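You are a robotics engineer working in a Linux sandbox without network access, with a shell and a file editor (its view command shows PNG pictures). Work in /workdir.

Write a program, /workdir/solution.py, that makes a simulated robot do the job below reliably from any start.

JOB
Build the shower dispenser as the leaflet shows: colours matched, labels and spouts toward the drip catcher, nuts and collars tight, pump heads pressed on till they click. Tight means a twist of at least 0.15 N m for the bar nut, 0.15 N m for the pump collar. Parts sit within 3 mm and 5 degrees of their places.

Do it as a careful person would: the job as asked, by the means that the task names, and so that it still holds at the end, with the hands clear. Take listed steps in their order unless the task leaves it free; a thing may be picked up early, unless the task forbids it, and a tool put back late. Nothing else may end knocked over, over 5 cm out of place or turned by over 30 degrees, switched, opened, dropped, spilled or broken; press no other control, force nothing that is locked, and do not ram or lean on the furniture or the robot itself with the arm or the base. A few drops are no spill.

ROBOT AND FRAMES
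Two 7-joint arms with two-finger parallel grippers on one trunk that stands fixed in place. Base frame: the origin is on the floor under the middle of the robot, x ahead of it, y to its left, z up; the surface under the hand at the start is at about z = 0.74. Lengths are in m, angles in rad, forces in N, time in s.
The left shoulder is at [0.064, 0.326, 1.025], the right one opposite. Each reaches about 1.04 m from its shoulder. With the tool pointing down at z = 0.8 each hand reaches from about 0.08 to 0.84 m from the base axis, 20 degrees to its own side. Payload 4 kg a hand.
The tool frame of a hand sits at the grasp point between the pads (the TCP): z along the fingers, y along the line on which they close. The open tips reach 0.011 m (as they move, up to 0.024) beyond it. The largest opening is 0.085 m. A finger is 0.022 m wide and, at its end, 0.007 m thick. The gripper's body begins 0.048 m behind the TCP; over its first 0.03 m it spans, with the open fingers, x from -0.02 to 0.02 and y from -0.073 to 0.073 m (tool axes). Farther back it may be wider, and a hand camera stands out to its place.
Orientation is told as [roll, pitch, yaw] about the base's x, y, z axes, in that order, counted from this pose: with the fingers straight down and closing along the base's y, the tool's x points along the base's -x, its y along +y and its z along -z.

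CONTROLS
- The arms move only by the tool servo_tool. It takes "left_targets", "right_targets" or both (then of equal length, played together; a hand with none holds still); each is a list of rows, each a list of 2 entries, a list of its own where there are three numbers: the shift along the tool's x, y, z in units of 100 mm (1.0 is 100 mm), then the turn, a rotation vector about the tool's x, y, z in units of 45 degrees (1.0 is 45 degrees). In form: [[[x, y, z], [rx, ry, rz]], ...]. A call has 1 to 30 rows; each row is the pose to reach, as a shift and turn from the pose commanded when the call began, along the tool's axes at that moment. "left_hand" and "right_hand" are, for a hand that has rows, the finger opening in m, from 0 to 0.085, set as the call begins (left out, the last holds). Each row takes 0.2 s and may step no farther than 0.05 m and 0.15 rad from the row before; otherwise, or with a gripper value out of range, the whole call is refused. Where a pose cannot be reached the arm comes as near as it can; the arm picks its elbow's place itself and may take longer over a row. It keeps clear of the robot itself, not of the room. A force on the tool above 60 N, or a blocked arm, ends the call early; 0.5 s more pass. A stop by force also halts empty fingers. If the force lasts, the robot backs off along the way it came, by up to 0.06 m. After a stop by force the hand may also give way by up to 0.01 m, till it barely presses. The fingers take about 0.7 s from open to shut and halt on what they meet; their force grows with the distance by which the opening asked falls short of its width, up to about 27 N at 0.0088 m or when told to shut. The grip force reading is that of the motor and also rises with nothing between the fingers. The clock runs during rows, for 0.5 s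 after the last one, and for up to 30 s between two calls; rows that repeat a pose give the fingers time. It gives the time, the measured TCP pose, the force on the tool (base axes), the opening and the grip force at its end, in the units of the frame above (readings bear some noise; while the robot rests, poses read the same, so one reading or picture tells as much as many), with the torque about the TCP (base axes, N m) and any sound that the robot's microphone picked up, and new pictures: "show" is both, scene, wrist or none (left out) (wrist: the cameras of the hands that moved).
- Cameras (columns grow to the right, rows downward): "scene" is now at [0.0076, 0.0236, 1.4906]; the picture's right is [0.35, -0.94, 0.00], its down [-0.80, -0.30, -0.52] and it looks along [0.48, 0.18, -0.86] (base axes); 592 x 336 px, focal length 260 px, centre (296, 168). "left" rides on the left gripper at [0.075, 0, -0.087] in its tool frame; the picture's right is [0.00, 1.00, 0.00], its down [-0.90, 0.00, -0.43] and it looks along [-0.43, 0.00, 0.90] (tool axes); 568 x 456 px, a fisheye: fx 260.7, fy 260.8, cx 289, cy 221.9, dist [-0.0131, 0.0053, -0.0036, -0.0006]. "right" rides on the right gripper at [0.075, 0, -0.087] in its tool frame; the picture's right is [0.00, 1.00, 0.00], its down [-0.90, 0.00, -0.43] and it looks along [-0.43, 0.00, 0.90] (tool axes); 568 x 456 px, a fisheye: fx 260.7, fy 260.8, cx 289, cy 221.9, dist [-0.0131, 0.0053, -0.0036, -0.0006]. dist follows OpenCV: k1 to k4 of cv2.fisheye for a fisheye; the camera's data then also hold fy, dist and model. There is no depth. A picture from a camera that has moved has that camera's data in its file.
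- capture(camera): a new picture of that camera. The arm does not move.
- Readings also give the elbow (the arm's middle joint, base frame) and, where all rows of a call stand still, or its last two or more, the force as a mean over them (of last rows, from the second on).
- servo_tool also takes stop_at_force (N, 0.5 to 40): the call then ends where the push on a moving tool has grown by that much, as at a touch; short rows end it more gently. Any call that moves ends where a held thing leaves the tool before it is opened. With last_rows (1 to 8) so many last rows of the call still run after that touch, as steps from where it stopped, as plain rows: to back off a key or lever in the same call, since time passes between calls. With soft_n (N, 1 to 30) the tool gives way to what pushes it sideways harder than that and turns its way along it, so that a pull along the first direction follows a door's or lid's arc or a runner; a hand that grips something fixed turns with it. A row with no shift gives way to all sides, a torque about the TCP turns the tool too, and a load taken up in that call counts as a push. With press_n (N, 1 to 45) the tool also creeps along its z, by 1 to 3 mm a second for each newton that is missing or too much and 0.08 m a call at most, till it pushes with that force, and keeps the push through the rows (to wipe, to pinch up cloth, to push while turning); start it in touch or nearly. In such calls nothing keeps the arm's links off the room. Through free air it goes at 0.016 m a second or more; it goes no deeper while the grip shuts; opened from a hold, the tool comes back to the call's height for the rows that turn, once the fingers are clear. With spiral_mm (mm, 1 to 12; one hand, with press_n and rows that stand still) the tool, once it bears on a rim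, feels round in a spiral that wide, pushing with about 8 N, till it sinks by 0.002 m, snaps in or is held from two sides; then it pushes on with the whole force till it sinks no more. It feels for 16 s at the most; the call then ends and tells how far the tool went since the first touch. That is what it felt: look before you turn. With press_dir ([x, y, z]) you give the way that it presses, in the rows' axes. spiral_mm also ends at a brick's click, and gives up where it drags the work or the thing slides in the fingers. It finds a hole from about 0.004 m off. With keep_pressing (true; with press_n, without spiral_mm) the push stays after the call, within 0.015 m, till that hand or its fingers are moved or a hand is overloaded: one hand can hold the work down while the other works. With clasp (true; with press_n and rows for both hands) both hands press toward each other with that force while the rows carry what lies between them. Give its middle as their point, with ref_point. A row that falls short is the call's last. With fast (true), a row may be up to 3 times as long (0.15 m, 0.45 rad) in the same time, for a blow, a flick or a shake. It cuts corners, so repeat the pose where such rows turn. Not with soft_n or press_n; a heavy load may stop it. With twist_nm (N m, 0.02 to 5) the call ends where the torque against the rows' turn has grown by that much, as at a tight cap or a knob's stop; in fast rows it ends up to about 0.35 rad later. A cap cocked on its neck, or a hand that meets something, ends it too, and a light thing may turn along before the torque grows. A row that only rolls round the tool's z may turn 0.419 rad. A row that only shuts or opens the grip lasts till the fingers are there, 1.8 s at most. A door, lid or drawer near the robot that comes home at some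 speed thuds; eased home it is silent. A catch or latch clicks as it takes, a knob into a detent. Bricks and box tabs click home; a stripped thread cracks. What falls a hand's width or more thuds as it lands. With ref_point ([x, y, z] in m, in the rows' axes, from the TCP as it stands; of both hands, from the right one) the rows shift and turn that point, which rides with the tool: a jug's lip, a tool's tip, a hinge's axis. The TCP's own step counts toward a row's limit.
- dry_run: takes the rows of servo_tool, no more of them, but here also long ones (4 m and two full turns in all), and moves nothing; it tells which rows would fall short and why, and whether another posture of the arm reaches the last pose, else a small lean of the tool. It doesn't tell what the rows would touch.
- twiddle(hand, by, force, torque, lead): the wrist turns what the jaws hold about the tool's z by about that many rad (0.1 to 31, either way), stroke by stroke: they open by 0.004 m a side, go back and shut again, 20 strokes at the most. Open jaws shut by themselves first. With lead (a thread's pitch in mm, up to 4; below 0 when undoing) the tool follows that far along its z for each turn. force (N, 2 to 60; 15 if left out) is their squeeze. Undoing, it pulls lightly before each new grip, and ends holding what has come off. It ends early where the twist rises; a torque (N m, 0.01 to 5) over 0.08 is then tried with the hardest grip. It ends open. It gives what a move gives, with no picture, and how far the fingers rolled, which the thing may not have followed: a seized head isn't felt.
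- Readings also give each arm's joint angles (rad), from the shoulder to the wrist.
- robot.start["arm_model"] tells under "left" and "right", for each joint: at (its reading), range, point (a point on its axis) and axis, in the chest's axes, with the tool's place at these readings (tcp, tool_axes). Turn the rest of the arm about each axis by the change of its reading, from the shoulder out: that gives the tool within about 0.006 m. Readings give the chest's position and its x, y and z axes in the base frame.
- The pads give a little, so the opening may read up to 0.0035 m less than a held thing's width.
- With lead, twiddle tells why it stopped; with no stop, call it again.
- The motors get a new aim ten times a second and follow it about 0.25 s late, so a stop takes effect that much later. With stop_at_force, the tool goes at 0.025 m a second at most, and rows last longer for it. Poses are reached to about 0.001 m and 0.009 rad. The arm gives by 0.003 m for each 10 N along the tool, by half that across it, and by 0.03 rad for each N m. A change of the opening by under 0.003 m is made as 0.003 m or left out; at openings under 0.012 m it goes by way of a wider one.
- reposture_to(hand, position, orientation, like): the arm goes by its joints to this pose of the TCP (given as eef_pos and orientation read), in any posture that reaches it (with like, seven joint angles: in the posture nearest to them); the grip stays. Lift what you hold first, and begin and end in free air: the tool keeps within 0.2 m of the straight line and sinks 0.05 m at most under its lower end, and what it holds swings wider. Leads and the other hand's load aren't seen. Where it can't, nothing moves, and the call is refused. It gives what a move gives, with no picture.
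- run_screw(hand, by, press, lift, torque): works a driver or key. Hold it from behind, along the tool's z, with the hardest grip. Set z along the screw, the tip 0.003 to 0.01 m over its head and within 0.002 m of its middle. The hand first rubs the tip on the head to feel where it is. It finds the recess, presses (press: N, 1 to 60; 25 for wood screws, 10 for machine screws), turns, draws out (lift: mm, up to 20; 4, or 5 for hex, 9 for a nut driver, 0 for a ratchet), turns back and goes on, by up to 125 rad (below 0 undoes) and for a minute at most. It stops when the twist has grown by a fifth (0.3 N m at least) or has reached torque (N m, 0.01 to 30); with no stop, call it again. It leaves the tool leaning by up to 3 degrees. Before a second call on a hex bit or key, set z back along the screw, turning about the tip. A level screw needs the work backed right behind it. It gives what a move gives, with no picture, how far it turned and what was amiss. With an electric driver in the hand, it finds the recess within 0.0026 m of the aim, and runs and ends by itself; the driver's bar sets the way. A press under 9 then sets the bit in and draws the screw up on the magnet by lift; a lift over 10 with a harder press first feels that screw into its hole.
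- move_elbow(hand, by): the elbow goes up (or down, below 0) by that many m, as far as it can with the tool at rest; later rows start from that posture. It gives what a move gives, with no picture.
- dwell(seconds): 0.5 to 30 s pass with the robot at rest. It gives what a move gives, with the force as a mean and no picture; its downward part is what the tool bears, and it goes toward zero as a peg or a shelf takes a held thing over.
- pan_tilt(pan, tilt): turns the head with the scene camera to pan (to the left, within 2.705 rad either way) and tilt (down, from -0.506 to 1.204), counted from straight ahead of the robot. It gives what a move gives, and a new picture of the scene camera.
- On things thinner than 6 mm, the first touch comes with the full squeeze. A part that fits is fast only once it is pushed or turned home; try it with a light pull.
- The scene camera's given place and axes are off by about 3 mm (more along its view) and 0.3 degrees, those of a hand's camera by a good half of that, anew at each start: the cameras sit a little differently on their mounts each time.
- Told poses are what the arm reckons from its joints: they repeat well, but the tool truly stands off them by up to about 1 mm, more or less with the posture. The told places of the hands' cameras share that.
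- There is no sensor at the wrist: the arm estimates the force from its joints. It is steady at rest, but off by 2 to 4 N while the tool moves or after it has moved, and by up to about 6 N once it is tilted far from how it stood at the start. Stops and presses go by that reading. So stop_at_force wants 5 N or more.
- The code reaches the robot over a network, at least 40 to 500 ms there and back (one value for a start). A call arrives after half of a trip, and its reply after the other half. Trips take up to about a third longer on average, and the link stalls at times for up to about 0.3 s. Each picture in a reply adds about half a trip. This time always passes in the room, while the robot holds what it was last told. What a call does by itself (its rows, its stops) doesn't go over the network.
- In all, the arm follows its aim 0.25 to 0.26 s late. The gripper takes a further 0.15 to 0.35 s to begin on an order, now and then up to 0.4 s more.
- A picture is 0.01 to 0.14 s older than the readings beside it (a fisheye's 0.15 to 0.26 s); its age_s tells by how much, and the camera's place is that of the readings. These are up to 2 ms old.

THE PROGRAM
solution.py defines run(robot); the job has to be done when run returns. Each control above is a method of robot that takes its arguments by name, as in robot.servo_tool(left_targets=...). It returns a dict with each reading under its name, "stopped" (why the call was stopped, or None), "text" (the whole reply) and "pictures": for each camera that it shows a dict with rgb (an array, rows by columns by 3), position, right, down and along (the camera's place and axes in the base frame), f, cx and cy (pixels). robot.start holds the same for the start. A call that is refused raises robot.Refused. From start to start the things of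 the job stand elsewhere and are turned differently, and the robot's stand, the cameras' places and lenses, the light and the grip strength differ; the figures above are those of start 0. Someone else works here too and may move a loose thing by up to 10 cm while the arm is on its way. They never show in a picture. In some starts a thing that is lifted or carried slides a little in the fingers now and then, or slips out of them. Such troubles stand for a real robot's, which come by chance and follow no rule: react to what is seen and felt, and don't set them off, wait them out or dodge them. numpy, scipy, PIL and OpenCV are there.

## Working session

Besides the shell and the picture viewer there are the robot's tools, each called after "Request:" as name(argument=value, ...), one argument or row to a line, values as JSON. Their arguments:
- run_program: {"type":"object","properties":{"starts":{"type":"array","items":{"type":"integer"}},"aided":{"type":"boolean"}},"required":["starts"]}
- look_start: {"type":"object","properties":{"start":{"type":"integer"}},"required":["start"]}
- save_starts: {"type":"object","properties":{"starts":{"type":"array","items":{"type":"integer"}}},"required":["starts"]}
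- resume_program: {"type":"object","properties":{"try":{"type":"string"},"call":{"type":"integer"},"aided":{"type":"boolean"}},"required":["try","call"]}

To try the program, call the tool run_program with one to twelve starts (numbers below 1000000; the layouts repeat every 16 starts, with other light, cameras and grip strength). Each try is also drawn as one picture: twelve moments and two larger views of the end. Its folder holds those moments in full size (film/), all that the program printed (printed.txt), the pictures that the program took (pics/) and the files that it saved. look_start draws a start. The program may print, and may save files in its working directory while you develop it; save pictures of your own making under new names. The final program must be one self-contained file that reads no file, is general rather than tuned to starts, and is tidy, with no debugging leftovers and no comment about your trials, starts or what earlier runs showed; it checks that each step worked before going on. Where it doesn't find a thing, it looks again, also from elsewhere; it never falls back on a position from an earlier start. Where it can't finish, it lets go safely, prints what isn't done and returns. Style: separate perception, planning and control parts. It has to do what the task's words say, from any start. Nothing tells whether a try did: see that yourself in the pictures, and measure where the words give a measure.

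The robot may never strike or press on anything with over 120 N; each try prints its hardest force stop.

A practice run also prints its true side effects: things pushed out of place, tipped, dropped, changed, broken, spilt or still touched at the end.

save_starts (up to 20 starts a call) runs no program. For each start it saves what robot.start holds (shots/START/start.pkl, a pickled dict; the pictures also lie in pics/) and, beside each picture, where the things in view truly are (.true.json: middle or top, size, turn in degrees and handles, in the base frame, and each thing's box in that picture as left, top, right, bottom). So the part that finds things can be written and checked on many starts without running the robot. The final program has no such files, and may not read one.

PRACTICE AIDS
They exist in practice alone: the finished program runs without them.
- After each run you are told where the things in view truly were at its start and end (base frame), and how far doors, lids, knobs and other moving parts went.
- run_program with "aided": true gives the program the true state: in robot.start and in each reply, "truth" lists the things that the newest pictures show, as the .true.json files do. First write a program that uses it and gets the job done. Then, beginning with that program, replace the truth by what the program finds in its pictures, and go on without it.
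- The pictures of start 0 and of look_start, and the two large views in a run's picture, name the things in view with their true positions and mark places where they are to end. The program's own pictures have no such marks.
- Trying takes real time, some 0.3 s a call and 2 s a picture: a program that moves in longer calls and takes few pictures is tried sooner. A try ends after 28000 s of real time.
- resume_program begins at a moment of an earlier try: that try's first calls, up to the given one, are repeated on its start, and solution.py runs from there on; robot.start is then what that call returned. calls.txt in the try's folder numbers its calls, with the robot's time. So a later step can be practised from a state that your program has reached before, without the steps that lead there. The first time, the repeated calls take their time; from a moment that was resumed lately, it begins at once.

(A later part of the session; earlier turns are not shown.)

View /tmp/a.png

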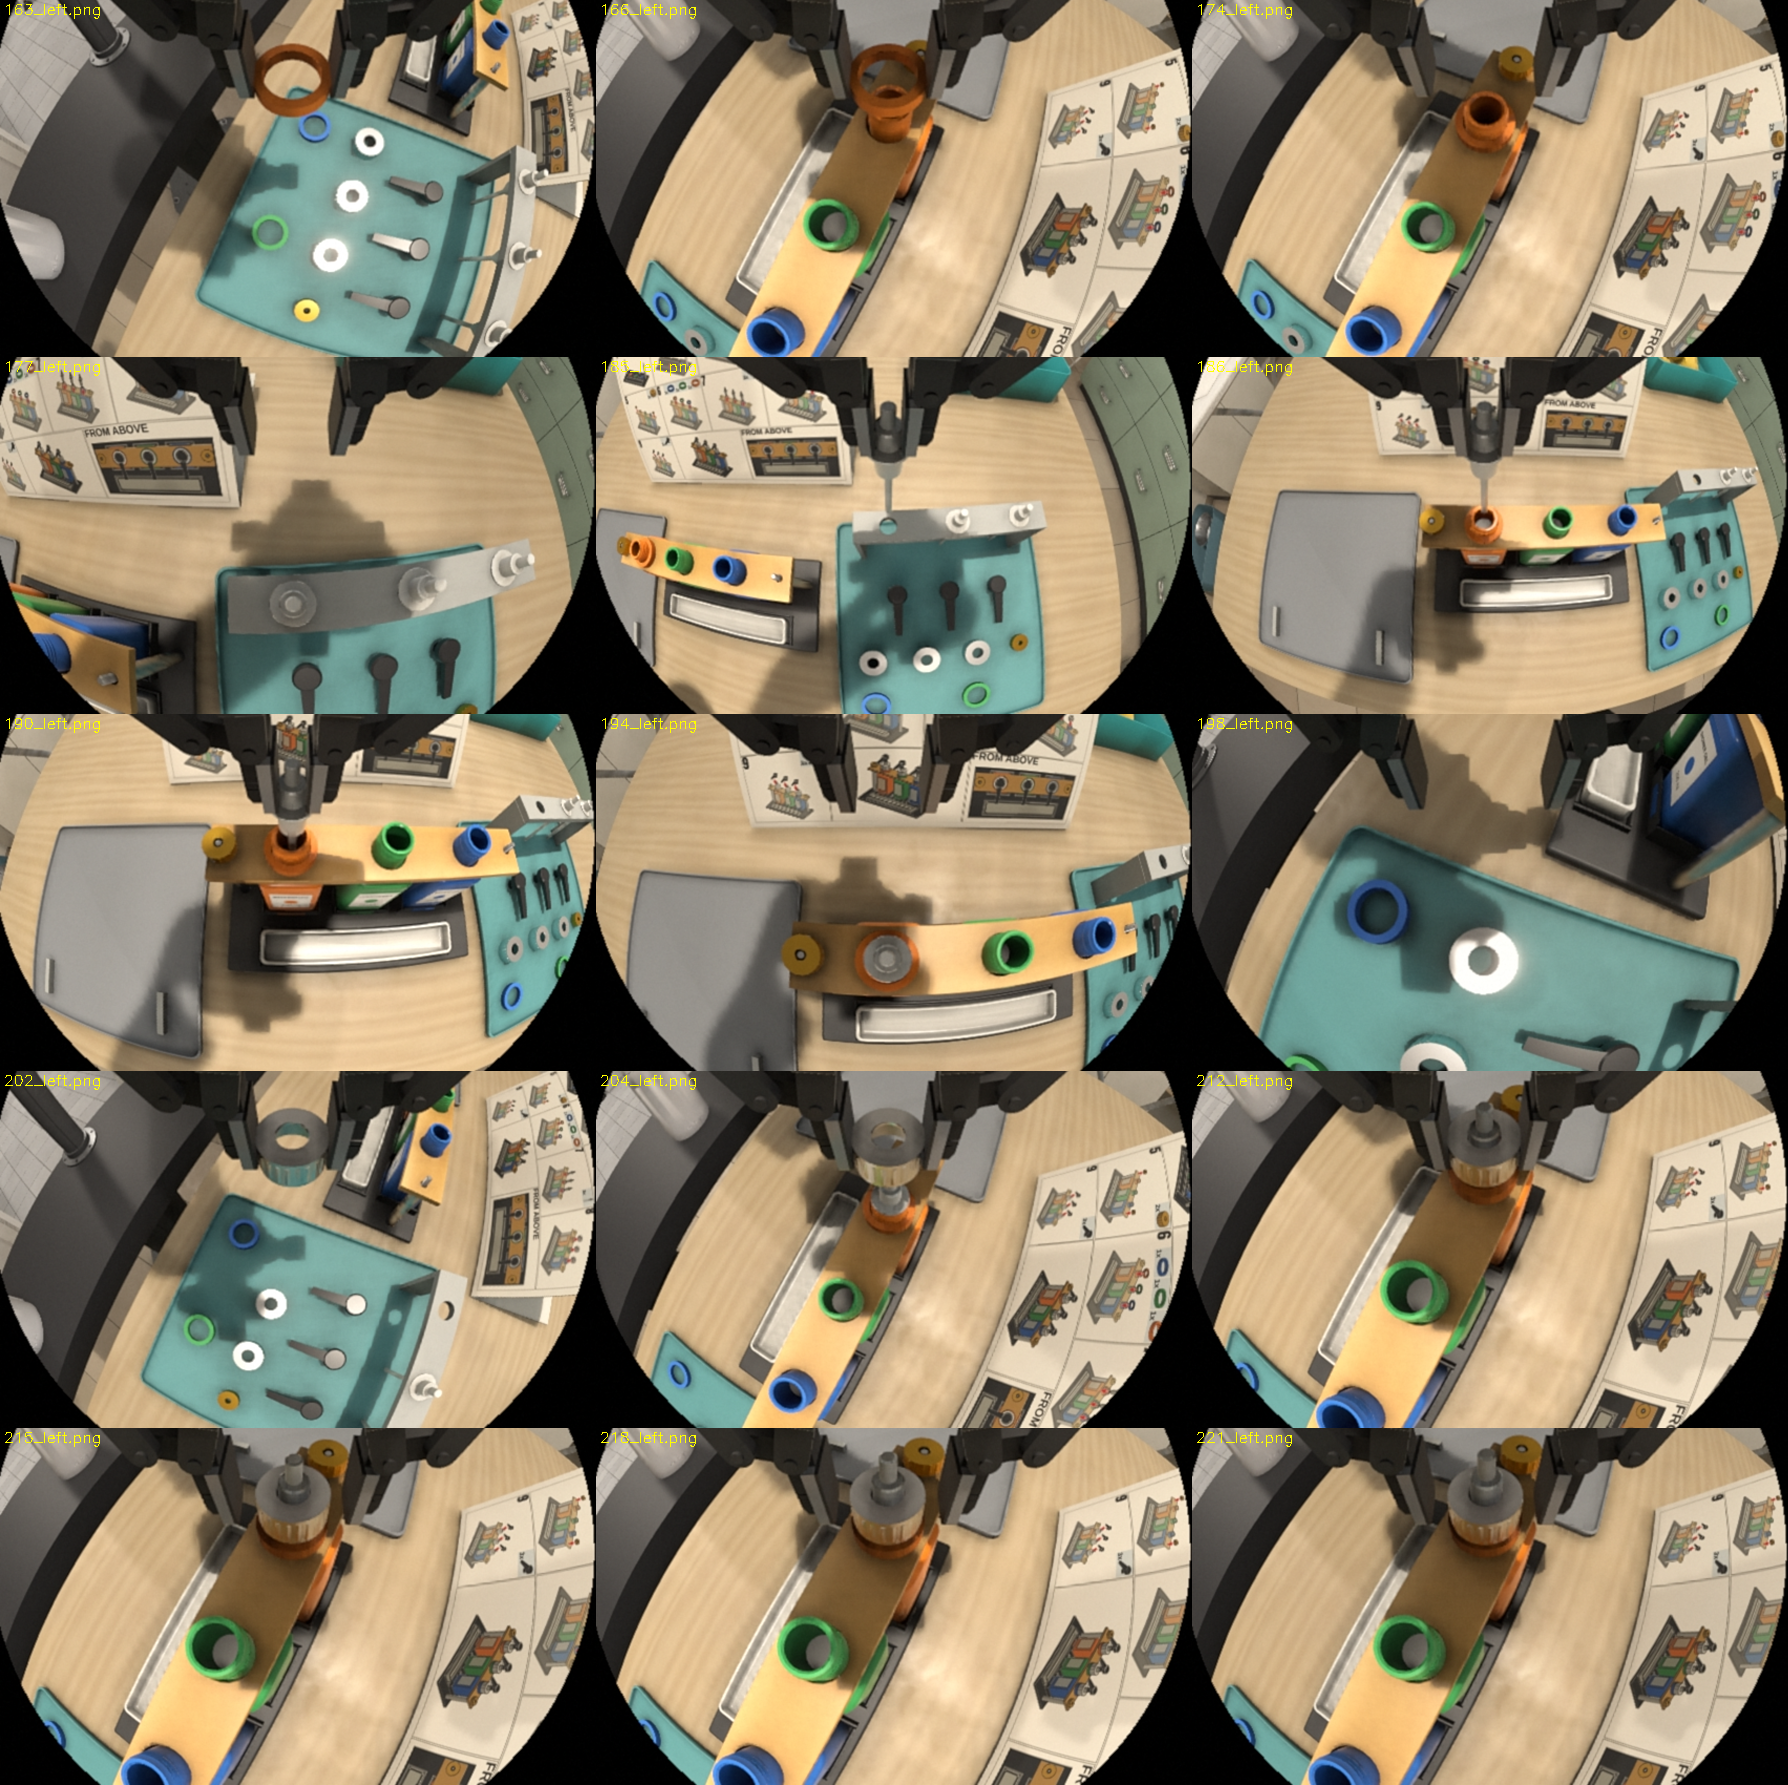

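```bash
cd /workdir; ls; ls runs exp dev; cat exp/core.py; echo ------; cat exp/m4.py
```

```text
dev
exp
pics
runs
shots
solution.py
start0
tab.py
dev:
base.py
cal0.py
mont.py
view.py

exp:
core.py
m1.py
m1b.py
m2.py
m3.py
m4.py

runs:
002_start1
003_start0
004_start4
005_start4
006_start0
007_start4
008_start4
009_start4
010_start4
011_start4
012_start4
import pickle
import cv2
import numpy as np
from scipy.ndimage import gaussian_filter1d
from scipy.optimize import least_squares
from scipy.spatial.transform import Rotation
np.set_printoptions(suppress=True,linewidth=200)
UP = np.array([0.0, 0.0, 1.0])
DOWNWARD = np.diag([-1.0, 1.0, -1.0])
def rot(v): return Rotation.from_rotvec(v).as_matrix()
def rotvec(m): return Rotation.from_matrix(m).as_rotvec()
def heading(a): return np.array([np.cos(a), np.sin(a), 0.0])
def wrap(a, period=2*np.pi): return (a + period/2) % period - period/2
def tip_reach(w): return 0.011 + 0.05715*(np.cos(np.arcsin((w/2-0.0056)/0.05715)) - 0.766)
def tool_axes(yaw, lean=(0,0,0)): return rot(np.asarray(lean,float)) @ rot(UP*yaw) @ DOWNWARD

class View:
    def __init__(self, picture, mount=np.zeros(6)):
        self.picture = picture
        self.image = picture['rgb'].astype(np.float32)
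        self.remount(mount)
    def remount(self, mount):
        p = self.picture
        told = np.column_stack([p['right'], p['down'], p['along']])
        self.position = p['position'] + told @ mount[:3]
        self.axes = told @ rot(mount[3:])
    def project(self, points):
        p = self.picture
        x, y, z = np.moveaxis((np.asarray(points) - self.position) @ self.axes, -1, 0)
        r = np.hypot(x, y) + 1e-12
        th = np.arctan2(r, z); k = p['dist']; t2 = th*th
        s = th*(1 + t2*(k[0] + t2*(k[1] + t2*(k[2] + t2*k[3]))))/r
        return np.stack([p['cx'] + p['f']*s*x, p['cy'] + p['fy']*s*y], -1)
    def sample(self, uv):
        uv = uv.astype(np.float32)
        return cv2.remap(self.image, uv[..., 0], uv[..., 1], cv2.INTER_CUBIC)

def fitc(view,c,r,span=0.003):
    c=np.array(c,float)
    for sp in (span,span/2,0.001):
        a=np.linspace(0,2*np.pi,72,endpoint=False); n=np.stack([np.cos(a),np.sin(a),0*a],1)
        t=np.linspace(-sp-.001,sp+.001,81)
        s=view.sample(view.project(c+n[:,None]*(r+t)[None,:,None]))
        g=gaussian_filter1d(s,0.0003/(t[1]-t[0]),axis=1,order=1); g=np.linalg.norm(g,axis=2)
        g[:,np.abs(t)>sp]=0; k=g.argmax(1); i=np.arange(len(a))
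        y0,y1,y2=g[i,k-1],g[i,k],g[i,k+1]; d=t[k]+(t[1]-t[0])*np.clip(.5*(y0-y2)/(y0-2*y1+y2-1e-9),-.5,.5)
        A=np.c_[n[:,:2],np.ones(len(a))]; w=np.ones(len(a))
        for sc in (sp,sp/2,sp/4,.0003,.0002,.0002):
            x=np.linalg.lstsq(A*w[:,None],d*w,rcond=None)[0]; e=d-A@x; w=1/(1+(e/sc)**2)
        c[:2]+=x[:2]; r+=x[2]
    return c,r,np.mean(np.abs(e)<0.00025)

def circ(view,c,radii,half=0.005,res=0.0002):
    c=np.array(c,float); n=int((max(radii)+half+0.002)/res)
    g=np.arange(-n,n+1)*res
    im=view.sample(view.project(c+g[None,:,None]*[1,0,0]+g[:,None,None]*[0,1,0]))
    im=cv2.GaussianBlur(im,(0,0),1.2)
    gx=cv2.Sobel(im,-1,1,0)/8; gy=cv2.Sobel(im,-1,0,1)/8
    a=(gx*gx).sum(2); b=(gy*gy).sum(2); m=a+b+3.0
    f1=(a-b)/m; f2=2*(gx*gy).sum(2)/m
    k=int(max(radii)/res)+3; yy,xx=np.mgrid[-k:k+1,-k:k+1]; rr=np.hypot(xx,yy)*res; ph=np.arctan2(yy,xx)
    w=sum(np.exp(-((rr-r)/0.0003)**2/2) for r in radii); w/=w.sum()
    s=cv2.filter2D(f1,-1,(w*np.cos(2*ph)).astype(np.float32))+cv2.filter2D(f2,-1,(w*np.sin(2*ph)).astype(np.float32))
    h=int(half/res); s=s[n-h:n+h+1,n-h:n+h+1]; i,j=np.unravel_index(s.argmax(),s.shape)
    c0=c+[(j-h)*res,(i-h)*res,0]
    c1,r,q=fitc(view,c0,radii[0],0.001)
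    print('  circ',np.round(c1,4),'coarse d',np.round((c0-c1)[:2]*1000,2),'r',round(r*1000,2),'q',round(q,2),'s',round(float(s.max()),2))
    return c1

class Arm:
    def __init__(self, robot, name):
        self.robot, self.name = robot, name
        self.mount = np.zeros(6)
        self.read(robot.start)
        self.aim, self.aim_axes = self.position.copy(), self.axes.copy()
        self.yaw = 0.0; self.lean=np.zeros(3)
        q=self.joints; 
        self.yaw=self.reply[name+'_orientation'][2]
        if name=='left' and self.yaw<0 and q[6]<1.0: self.yaw+=2*np.pi
    def read(self, reply):
        n = self.name; self.reply = reply
        self.position = np.array(reply[n+'_eef_pos'])
        self.axes = Rotation.from_euler('xyz', reply[n+'_orientation']).as_matrix() @ DOWNWARD
        self.force = np.array(reply[n+'_ft_force']); self.width = reply[n+'_grip_width']; self.joints = reply[n+'_joint angles']
        self.torque=np.array(reply[n+'_torque'])
    def sync(self):
        self.aim, self.aim_axes = self.position.copy(), self.axes.copy()
        y=Rotation.from_matrix(self.axes@DOWNWARD).as_euler('xyz')[2]
        self.yaw+=wrap(y-self.yaw)
    def move(self, position=None, yaw=None, lean=None, opening=None, step=0.04, hold=0, **kw):
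        p0,y0,l0=self.aim.copy(),self.yaw,self.lean
        p1=p0 if position is None else np.array(position,float); y1=y0 if yaw is None else yaw; l1=l0 if lean is None else np.array(lean,float)
        n=max(1,int(np.ceil(max(np.linalg.norm(p1-p0)/step,(abs(y1-y0)+np.linalg.norm(l1-l0))/0.135))))
        ts=[k/n for k in range(1,n+1)]+[1]*hold
        while ts:
            ch,ts=(ts,[]) if len(ts)<=22 else (ts[:18],ts[18:])
            rows=[[list(self.aim_axes.T@(p0+(p1-p0)*t-self.aim)*10),list(rotvec(self.aim_axes.T@tool_axes(y0+(y1-y0)*t,l0+(l1-l0)*t))/(np.pi/4))] for t in ch]
            a={self.name+'_targets':rows}
            if opening is not None: a[self.name+'_hand']=float(opening); opening=None
            k=dict(kw)
            if ts: k.pop('show',None)
            self.read(self.robot.servo_tool(**a,**k)); t=ch[-1]
            start=self.aim
            self.aim,self.yaw,self.lean=p0+(p1-p0)*t,y0+(y1-y0)*t,l0+(l1-l0)*t; self.aim_axes=tool_axes(self.yaw,self.lean)
            off=self.position-self.aim
            if self.reply['stopped'] or np.linalg.norm(off)>0.003 or 'press_n' in kw:
                d=self.aim-start
                if 'stop_at_force' in kw and np.linalg.norm(d)>1e-5:
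                    d/=np.linalg.norm(d); self.aim=self.aim+d*(off@d)
                else: self.sync()
                if self.reply['stopped']: print('  STOP',self.reply['stopped'][:90]); break
            else:
                self.aim=self.aim+0.3*off; self.aim_axes=rot(0.3*rotvec(self.axes@self.aim_axes.T))@self.aim_axes
        return self.reply
    def settle(self,p,tol=0.00035,tries=5,**kw):
        p=np.array(p,float)
        for i in range(tries):
            self.move(p,**kw); e=self.position-p
            if np.hypot(e[0],e[1])<tol: break
        print('  settle',i,np.round(e*1000,1))
    def look(self,*a,**kw):
        self.move(*a,hold=2,show='wrist',**kw)
        return View(self.reply['pictures'][self.name],self.mount)
    def look_down(self,p,yaw,z,**kw):
        c=np.array([p[0],p[1],z])+0.075*heading(yaw)
        return self.look(c,yaw,**kw)
    def say(self,tag):
        extra={k:v for k,v in self.reply.items() if not k.startswith(('left_','right_','chest','head','left joints','right joints')) and k not in('text','pictures','truth','stopped')}
        print(tag,'p',self.position,'F',self.force,'T',self.torque,'w',self.width,'gf',self.reply[self.name+'_gripper_force'],extra)
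# start 4 mount, camera frame
M=np.array([[0,1,0],[-.9024,0,-.4309],[-.4309,0,.9024]]).T
MOUNT4=np.r_[M.T@[-0.74,-0.57,0.56],M.T@[-2.09,-1.88,-3.16]]*1e-3
def at(p,z): return np.array([p[0],p[1],z])
def tr(L,names):
    for t in L.reply.get('truth',[]):
        if any(n in t['name'] for n in names): print('    T',t['name'],t['centre'],t['yaw'],t['tilt'],t['foot_top_z'])
SY=-1.5848; U=heading(SY); O=np.array([0.4882,0.2136,0.75])
def tw(L,by,torque,lead,force=15):
    d=L.robot.twiddle(hand=L.name,by=by,force=force,torque=torque,lead=lead); L.read(d); L.sync()
    az=np.arctan2(L.position[1]-0.33,L.position[0]-0.06); est=np.pi+az-L.joints[6]
    L.yaw=est+wrap(L.yaw-est)
    L.say('twiddle'); print('   ',d['stopped'],'|',d['text'].split('head pan')[1].replace('\n',' | '))
    return d
def unw(L):
    az=np.arctan2(L.position[1]-0.33,L.position[0]-0.06); est=np.pi+az-L.joints[6]
    L.yaw=est+wrap(L.yaw-est)
------
def run(robot):
    L=Arm(robot,'left'); L.mount=MOUNT4; unw(L)
    n=O-U*0.072
    L.move(at(n,0.96),1.5); V=L.look_down(n,1.5,0.915); n=circ(V,at(n,0.88),[.012,.0093]); print(n)
    # ring
    p=(0.328,-0.062); L.move(at(L.aim,0.95)); L.move(at(p,0.95),2.0); V=L.look_down(p,2.0,0.80,opening=0.06); c=circ(V,at(p,0.752),[.0185,.0135])
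    zt=0.7452+tip_reach(.036)
    L.move(at(c,0.79)); L.settle(at(c,zt)); L.move(opening=0.0,hold=4); L.say('ring gripped')
    L.look(at(c,0.95)); L.move(at(n,0.95)); L.look(at(n,0.925)); L.settle(at(n,0.908))
    L.move(at(n,0.878),step=0.003,stop_at_force=6); L.say('ring down'); print('floor',L.position[2]-zt+0.744)
    L.move(opening=0.048,hold=2); L.look(at(n,0.93)); tr(L,['ring','stand'])
    # core
    p=(0.544,-0.011); L.move(at(L.aim,0.95)); L.move(at(p,0.95),0.0); V=L.look_down(p,0.0,0.91,opening=0.035); c=circ(V,at(p,0.8495),[.0125])
    circ(V,at(p,0.877),[.0033],0.002)
    zt=0.852+tip_reach(.013)
    L.move(at(c,0.91)); L.settle(at(c,zt)); L.move(opening=0.0,hold=4); L.say('core gripped')
    L.look(at(c,1.02),step=0.02); L.look(at(n,1.03)); L.settle(at(n,1.015))
    L.move(at(n,0.95),step=0.01,stop_at_force=6); L.look()
    L.move(at(n,0.90),step=0.005,stop_at_force=6); L.say('core down'); print('floor',L.position[2]-zt+0.848)
    L.move(opening=0.03,hold=2); L.move(at(n,0.95)); V=L.look_down(n,0.0,0.94); tr(L,['core','stand'])
    circ(V,at(n,0.8815),[.0125]); s=circ(V,at(n,0.909),[.0033],0.002)
    # collar
    p=(0.39,0.006); L.move(at(L.aim,0.98)); L.move(at(p,0.98),2.0); V=L.look_down(p,2.0,0.81,opening=0.055); c=circ(V,at(p,0.762),[.0165,.0073])
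    zt=0.7475+tip_reach(.032)
    L.move(at(c,0.80)); L.settle(at(c,zt)); L.move(opening=0.0,hold=4); L.say('collar gripped')
    L.look(at(c,0.98)); L.move(at(n,0.98)); L.look(at(n,0.955)); L.settle(at(n,0.94))
    L.move(at(n,0.885),step=0.003,stop_at_force=6); L.say('collar down'); print('floor',L.position[2]-zt+0.744)
    L.look(); tr(L,['collar','stand'])
    for i in range(4):
        d=tw(L,6.28,0.25,3.0); L.look(); tr(L,['collar','stand'])
        if d['stopped']: break
    L.move(at(L.aim,0.97))
```

```bash
cd /workdir; cat dev/view.py; echo -----; cat dev/mont.py; echo -----; cat dev/cal0.py; echo ----; cat tab.py; cat shots/0/pics/*scene*.true.json | head -c 5000
```

```text
import numpy as np, cv2, pickle, json
def project(pic,P):
    P=np.asarray(P,float); d=P-np.asarray(pic['position'])
    x=d@np.asarray(pic['right']); y=d@np.asarray(pic['down']); z=d@np.asarray(pic['along'])
    if 'dist' in pic:
        r=np.hypot(x,y)+1e-12; th=np.arctan2(r,z); k=pic['dist']; t2=th*th
        td=th*(1+t2*(k[0]+t2*(k[1]+t2*(k[2]+t2*k[3]))))
        return np.stack([pic['cx']+pic['f']*td*x/r,pic['cy']+pic['fy']*td*y/r],-1)
    return np.stack([pic['cx']+pic['f']*x/z,pic['cy']+pic['f']*y/z],-1)
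def warp(pic,o,u,v,w,h,res,interp=cv2.INTER_CUBIC):
    a=(np.arange(int(w/res))+.5)*res-w/2; b=(np.arange(int(h/res))+.5)*res-h/2
    P=np.asarray(o)+a[None,:,None]*np.asarray(u)+b[:,None,None]*np.asarray(v)
    uv=project(pic,P).astype(np.float32)
    return cv2.remap(pic['rgb'],uv[...,0],uv[...,1],interp)
def save(n,im): cv2.imwrite(n,im[...,::-1])
def load(n):
    if n.endswith('.pkl'): return pickle.load(open(n,'rb'))['pic']
    p=json.load(open(n[:-4]+'.json')); p['rgb']=cv2.imread(n)[...,::-1].copy()
    for k in ('position','right','down','along'): p[k]=np.array(p[k])
    return p
def grid(pic,o,u,v,w,h,res,step=0.01,gain=1.0,gamma=1.0):
    im=warp(pic,o,u,v,w,h,res); im=(np.clip((im/255.*gain),0,1)**gamma*255).astype(np.uint8); im=im.copy(); ov=im.copy()
    for k in range(-int(w/2/step),int(w/2/step)+1):
        x=int(round((k*step+w/2)/res-.5)); cv2.line(ov,(x,0),(x,im.shape[0]),(255,0,255) if k%5==0 else (0,255,255),1)
        if k%2==0: cv2.putText(im,str(int(round(k*step*1000))),(x+1,10),0,0.35,(255,255,0),1)
    for k in range(-int(h/2/step),int(h/2/step)+1):
        y=int(round((k*step+h/2)/res-.5)); cv2.line(ov,(0,y),(im.shape[1],y),(255,0,255) if k%5==0 else (0,255,255),1)
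        cv2.putText(im,str(int(round(k*step*1000))),(1,y-1),0,0.35,(255,255,0),1)
    return cv2.addWeighted(im,0.75,ov,0.25,0)
-----
import sys; sys.path.insert(0,'/workdir/dev')
from view import *
def mont(ims,cols,out='/tmp/a.png'):
    h=max(i.shape[0] for i in ims); w=max(i.shape[1] for i in ims)
    rows=(len(ims)+cols-1)//cols
    M=np.zeros((rows*h,cols*w,3),np.uint8)
    for k,i in enumerate(ims):
        if i.ndim==2: i=np.dstack([i]*3)
        M[(k//cols)*h:(k//cols)*h+i.shape[0],(k%cols)*w:(k%cols)*w+i.shape[1]]=i
    save(out,M)
if __name__=='__main__':
    s=float(sys.argv[1]); cols=int(sys.argv[2])
    ims=[]
    for f in sys.argv[3:]:
        im=load(f)['rgb']
        if im.shape[0]==456: im=im[:340][::-1,::-1]
        im=cv2.resize(im,None,fx=s,fy=s,interpolation=cv2.INTER_CUBIC)
        cv2.putText(im,f.split('/')[-1],(3,14),0,0.5,(255,255,0),1)
        ims.append(im)
    mont(ims,cols)
-----
import sys; sys.path.insert(0,'/workdir/dev')
from mont import *
from scipy.optimize import least_squares
from scipy.spatial.transform import Rotation as Rot
from scipy.ndimage import gaussian_filter1d
def fitc(pic,c,r,span):
    c=np.array(c,float); img=pic['rgb'].astype(np.float32)
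    for sp in (span,span/2,0.001):
        a=np.linspace(0,2*np.pi,72,endpoint=False); n=np.stack([np.cos(a),np.sin(a),0*a],1)
        t=np.linspace(-sp-.001,sp+.001,81)
        P=c+n[:,None]*(r+t)[None,:,None]; uv=project(pic,P).astype(np.float32)
        s=cv2.remap(img,uv[...,0],uv[...,1],cv2.INTER_CUBIC)
        g=gaussian_filter1d(s,0.0003/(t[1]-t[0]),axis=1,order=1); g=np.linalg.norm(g,axis=2)
        g[:,np.abs(t)>sp]=0; k=g.argmax(1); i=np.arange(len(a))
        y0,y1,y2=g[i,k-1],g[i,k],g[i,k+1]; d=t[k]+(t[1]-t[0])*np.clip(.5*(y0-y2)/(y0-2*y1+y2-1e-9),-.5,.5)
        A=np.c_[n[:,:2],np.ones(len(a))]; w=np.ones(len(a))
        for sc in (sp,sp/2,sp/4,.0003,.0002,.0002):
            x=np.linalg.lstsq(A*w[:,None],d*w,rcond=None)[0]; e=d-A@x; w=1/(1+(e/sc)**2)
        c[:2]+=x[:2]; r+=x[2]
    return c,r,np.mean(np.abs(e)<0.00025)
def ax(d):
    a=np.radians(d); return np.array([np.cos(a),np.sin(a),0]),np.array([-np.sin(a),np.cos(a),0])
u,v=ax(-91); o=np.array([.461,.215,.75])+v*.027
F=[(o+u*.073*k,.0165) for k in (-1,0,1)]
F+=[((.328,-.062,.752),.018),((.332,-.127,.752),.018),((.325,.003,.752),.018),((.39,.006,.762),.016),((.393,-.059,.762),.016),((.397,-.124,.762),.016),((.335,-.19,.757),.0115),((.4,-.187,.757),.0115)]
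pics=[load(f'runs/005_start4/c{k}.pkl') for k in range(16)]+[load(f'runs/004_start4/L{k}.pkl') for k in range(4)]
obs=[]
for i,p in enumerate(pics):
    for j,(c,r) in enumerate(F):
        uv=project(p,c)
        if not(20<uv[1]<245 and np.hypot(uv[0]-289,uv[1]-222)<250 or (225<uv[0]<355 and 20<uv[1]<340)): continue
        c2,r2,q=fitc(p,c,r,.004)
        if q>0.7 and abs(r2-r)<0.001: obs.append((i,j,project(p,c2))); print(i,j,np.round((c2-c)*1000,2)[:2],round(r2*1000,2),round(q,2),end=' | ')
print()
M=np.array([[0,1,0],[-.9015,0,-.4327],[-.4327,0,.9015]]).T
def corr(p,x,dx):
    C=np.stack([p['right'],p['down'],p['along']],1); T=C@M.T; tcp=p['position']-T@[.075,0,-.087]
    Rw=Rot.from_rotvec(dx[3:]).as_matrix(); T=Rw@T; tcp=tcp+dx[:3]
    C=T@Rot.from_rotvec(x[3:]).as_matrix()@M
    q=dict(p); q['position']=tcp+T@(np.array([.075,0,-.087])+x[:3]); q['right'],q['down'],q['along']=C.T; return q
for name,sel,sp,sr in [('all rigid',range(20),1e-6,1e-6),('all',range(20),.0003,.0005),('stand',range(8),.0003,.0005),('tray',range(8,16),.0003,.0005),('stand4',range(4),.0003,.0005),('stand4b',range(4,8),.0003,.0005),('tray4',range(8,12),.0003,.0005),('tray4b',range(12,16),.0003,.0005)]:
    O=[o for o in obs if o[0] in sel]
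    def res(x):
        m=x[:6]*1e-3; f=x[6:6+3*len(F)].reshape(-1,3)*1e-3; d=x[6+3*len(F):].reshape(-1,6)
        Q={i:corr(pics[i],m,d[i]*[sp,sp,sp,sr,sr,sr]) for i in sel}
        r=[(project(Q[i],F[j][0]+f[j])-uv)/0.15 for i,j,uv in O]
        return np.r_[np.ravel(r),d.ravel(),m[:3]/.002,m[3:]/.004,(f/[.01,.01,.0005]).ravel()]
    s=least_squares(res,np.zeros(6+3*len(F)+6*20),loss='soft_l1')
    print(name,np.round(s.x[:6],2),'px rms',np.sqrt(np.mean(s.fun[:2*len(O)]**2))*.15)
    if name=='all':
        print(np.round(s.x[6:6+3*len(F)].reshape(-1,3),2).T); print(np.round(s.x[6+3*len(F):].reshape(-1,6)*[sp,sp,sp,sr,sr,sr]*1000,2).T)
----
import json,glob,pickle
for s in range(16):
    seen={}
    for c in ['scene','left','right']:
        for t in json.load(open(f'shots/{s}/pics/000_{c}.true.json'))['things']:
            seen[(t['name'],tuple(t['centre']))]=t
    d=pickle.load(open(f'shots/{s}/start.pkl','rb'))
    print('START',s,d['left_eef_pos'],d['right_eef_pos'],d['head pan, tilt'],d['left_joint angles'],d['right_joint angles'])
    print('   ','; '.join(f"{k[0]} {k[1][0]:.3f},{k[1][1]:.3f} {seen[k]['yaw']:.0f}" for k in sorted(seen)), seen[sorted(seen)[0]]['foot_top_z'])
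{"time_s": 0.0, "things": [{"name": "dispenser stand", "centre": [0.419, 0.262, 0.804], "size": [0.274, 0.126, 0.129], "yaw": 69.0, "tilt": 0, "foot_top_z": [0.74, 0.869], "box": [231, 127, 315, 202]}, {"name": "drip catcher", "centre": [0.416, 0.569, 0.753], "size": [0.2, 0.034, 0.018], "yaw": -90.0, "tilt": 0, "foot_top_z": [0.744, 0.762], "box": [166, 127, 220, 151]}, {"name": "locking bar", "centre": [0.341, 0.569, 0.76], "size": [0.268, 0.044, 0.008], "yaw": -90.0, "tilt": 0, "foot_top_z": [0.756, 0.764], "box": [143, 138, 218, 172]}, {"name": "shampoo flask", "centre": [0.506, 0.484, 0.808], "size": [0.05, 0.05, 0.128], "yaw": -90.0, "tilt": 0, "foot_top_z": [0.744, 0.872], "box": [211, 101, 235, 134]}, {"name": "marker ring", "centre": [0.327, -0.02, 0.748], "size": [0.036, 0.036, 0.008], "yaw": -90.0, "tilt": 0, "foot_top_z": [0.744, 0.752], "box": [340, 210, 353, 223]}, {"name": "pump core", "centre": [0.545, 0.02, 0.812], "size": [0.025, 0.025, 0.129], "yaw": -90.0, "tilt": 0, "foot_top_z": [0.748, 0.877], "box": [351, 132, 362, 157]}, {"name": "conditioner flask", "centre": [0.506, 0.654, 0.808], "size": [0.05, 0.05, 0.128], "yaw": -90.0, "tilt": 0, "foot_top_z": [0.744, 0.872], "box": [169, 88, 194, 122]}, {"name": "marker ring", "centre": [0.327, -0.085, 0.748], "size": [0.036, 0.036, 0.008], "yaw": -90.0, "tilt": 0, "foot_top_z": [0.744, 0.752], "box": [362, 218, 375, 231]}, {"name": "pump core", "centre": [0.545, -0.05, 0.812], "size": [0.025, 0.025, 0.129], "yaw": -90.0, "tilt": 0, "foot_top_z": [0.748, 0.877], "box": [371, 138, 384, 162]}, {"name": "shower gel flask", "centre": [0.506, 0.569, 0.808], "size": [0.05, 0.05, 0.128], "yaw": -90.0, "tilt": 0, "foot_top_z": [0.744, 0.872], "box": [190, 94, 214, 128]}, {"name": "marker ring", "centre": [0.327, 0.045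, 0.748], "size": [0.036, 0.036, 0.008], "yaw": -90.0, "tilt": 0, "foot_top_z": [0.744, 0.752], "box": [320, 203, 332, 216]}, {"name": "pump core", "centre": [0.545, -0.12, 0.812], "size": [0.025, 0.025, 0.129], "yaw": -90.0, "tilt": 0, "foot_top_z": [0.748, 0.877], "box": [392, 145, 408, 169]}, {"name": "bar nut", "centre": [0.327, -0.148, 0.75], "size": [0.023, 0.023, 0.013], "yaw": -90.0, "tilt": 0, "foot_top_z": [0.744, 0.757], "box": [385, 226, 395, 236]}, {"name": "bar nut", "centre": [0.392, -0.148, 0.75], "size": [0.023, 0.023, 0.013], "yaw": -90.0, "tilt": 0, "foot_top_z": [0.744, 0.757], "box": [389, 207, 398, 215]}, {"name": "pump collar", "centre": [0.392, 0.045, 0.753], "size": [0.032, 0.032, 0.018], "yaw": -90.0, "tilt": 0, "foot_top_z": [0.744, 0.762], "box": [327, 185, 338, 197]}, {"name": "pump head", "centre": [0.46, 0.012, 0.755], "size": [0.025, 0.064, 0.024], "yaw": -90.0, "tilt": 3, "foot_top_z": [0.742, 0.769], "box": [344, 166, 354, 185]}]}
```

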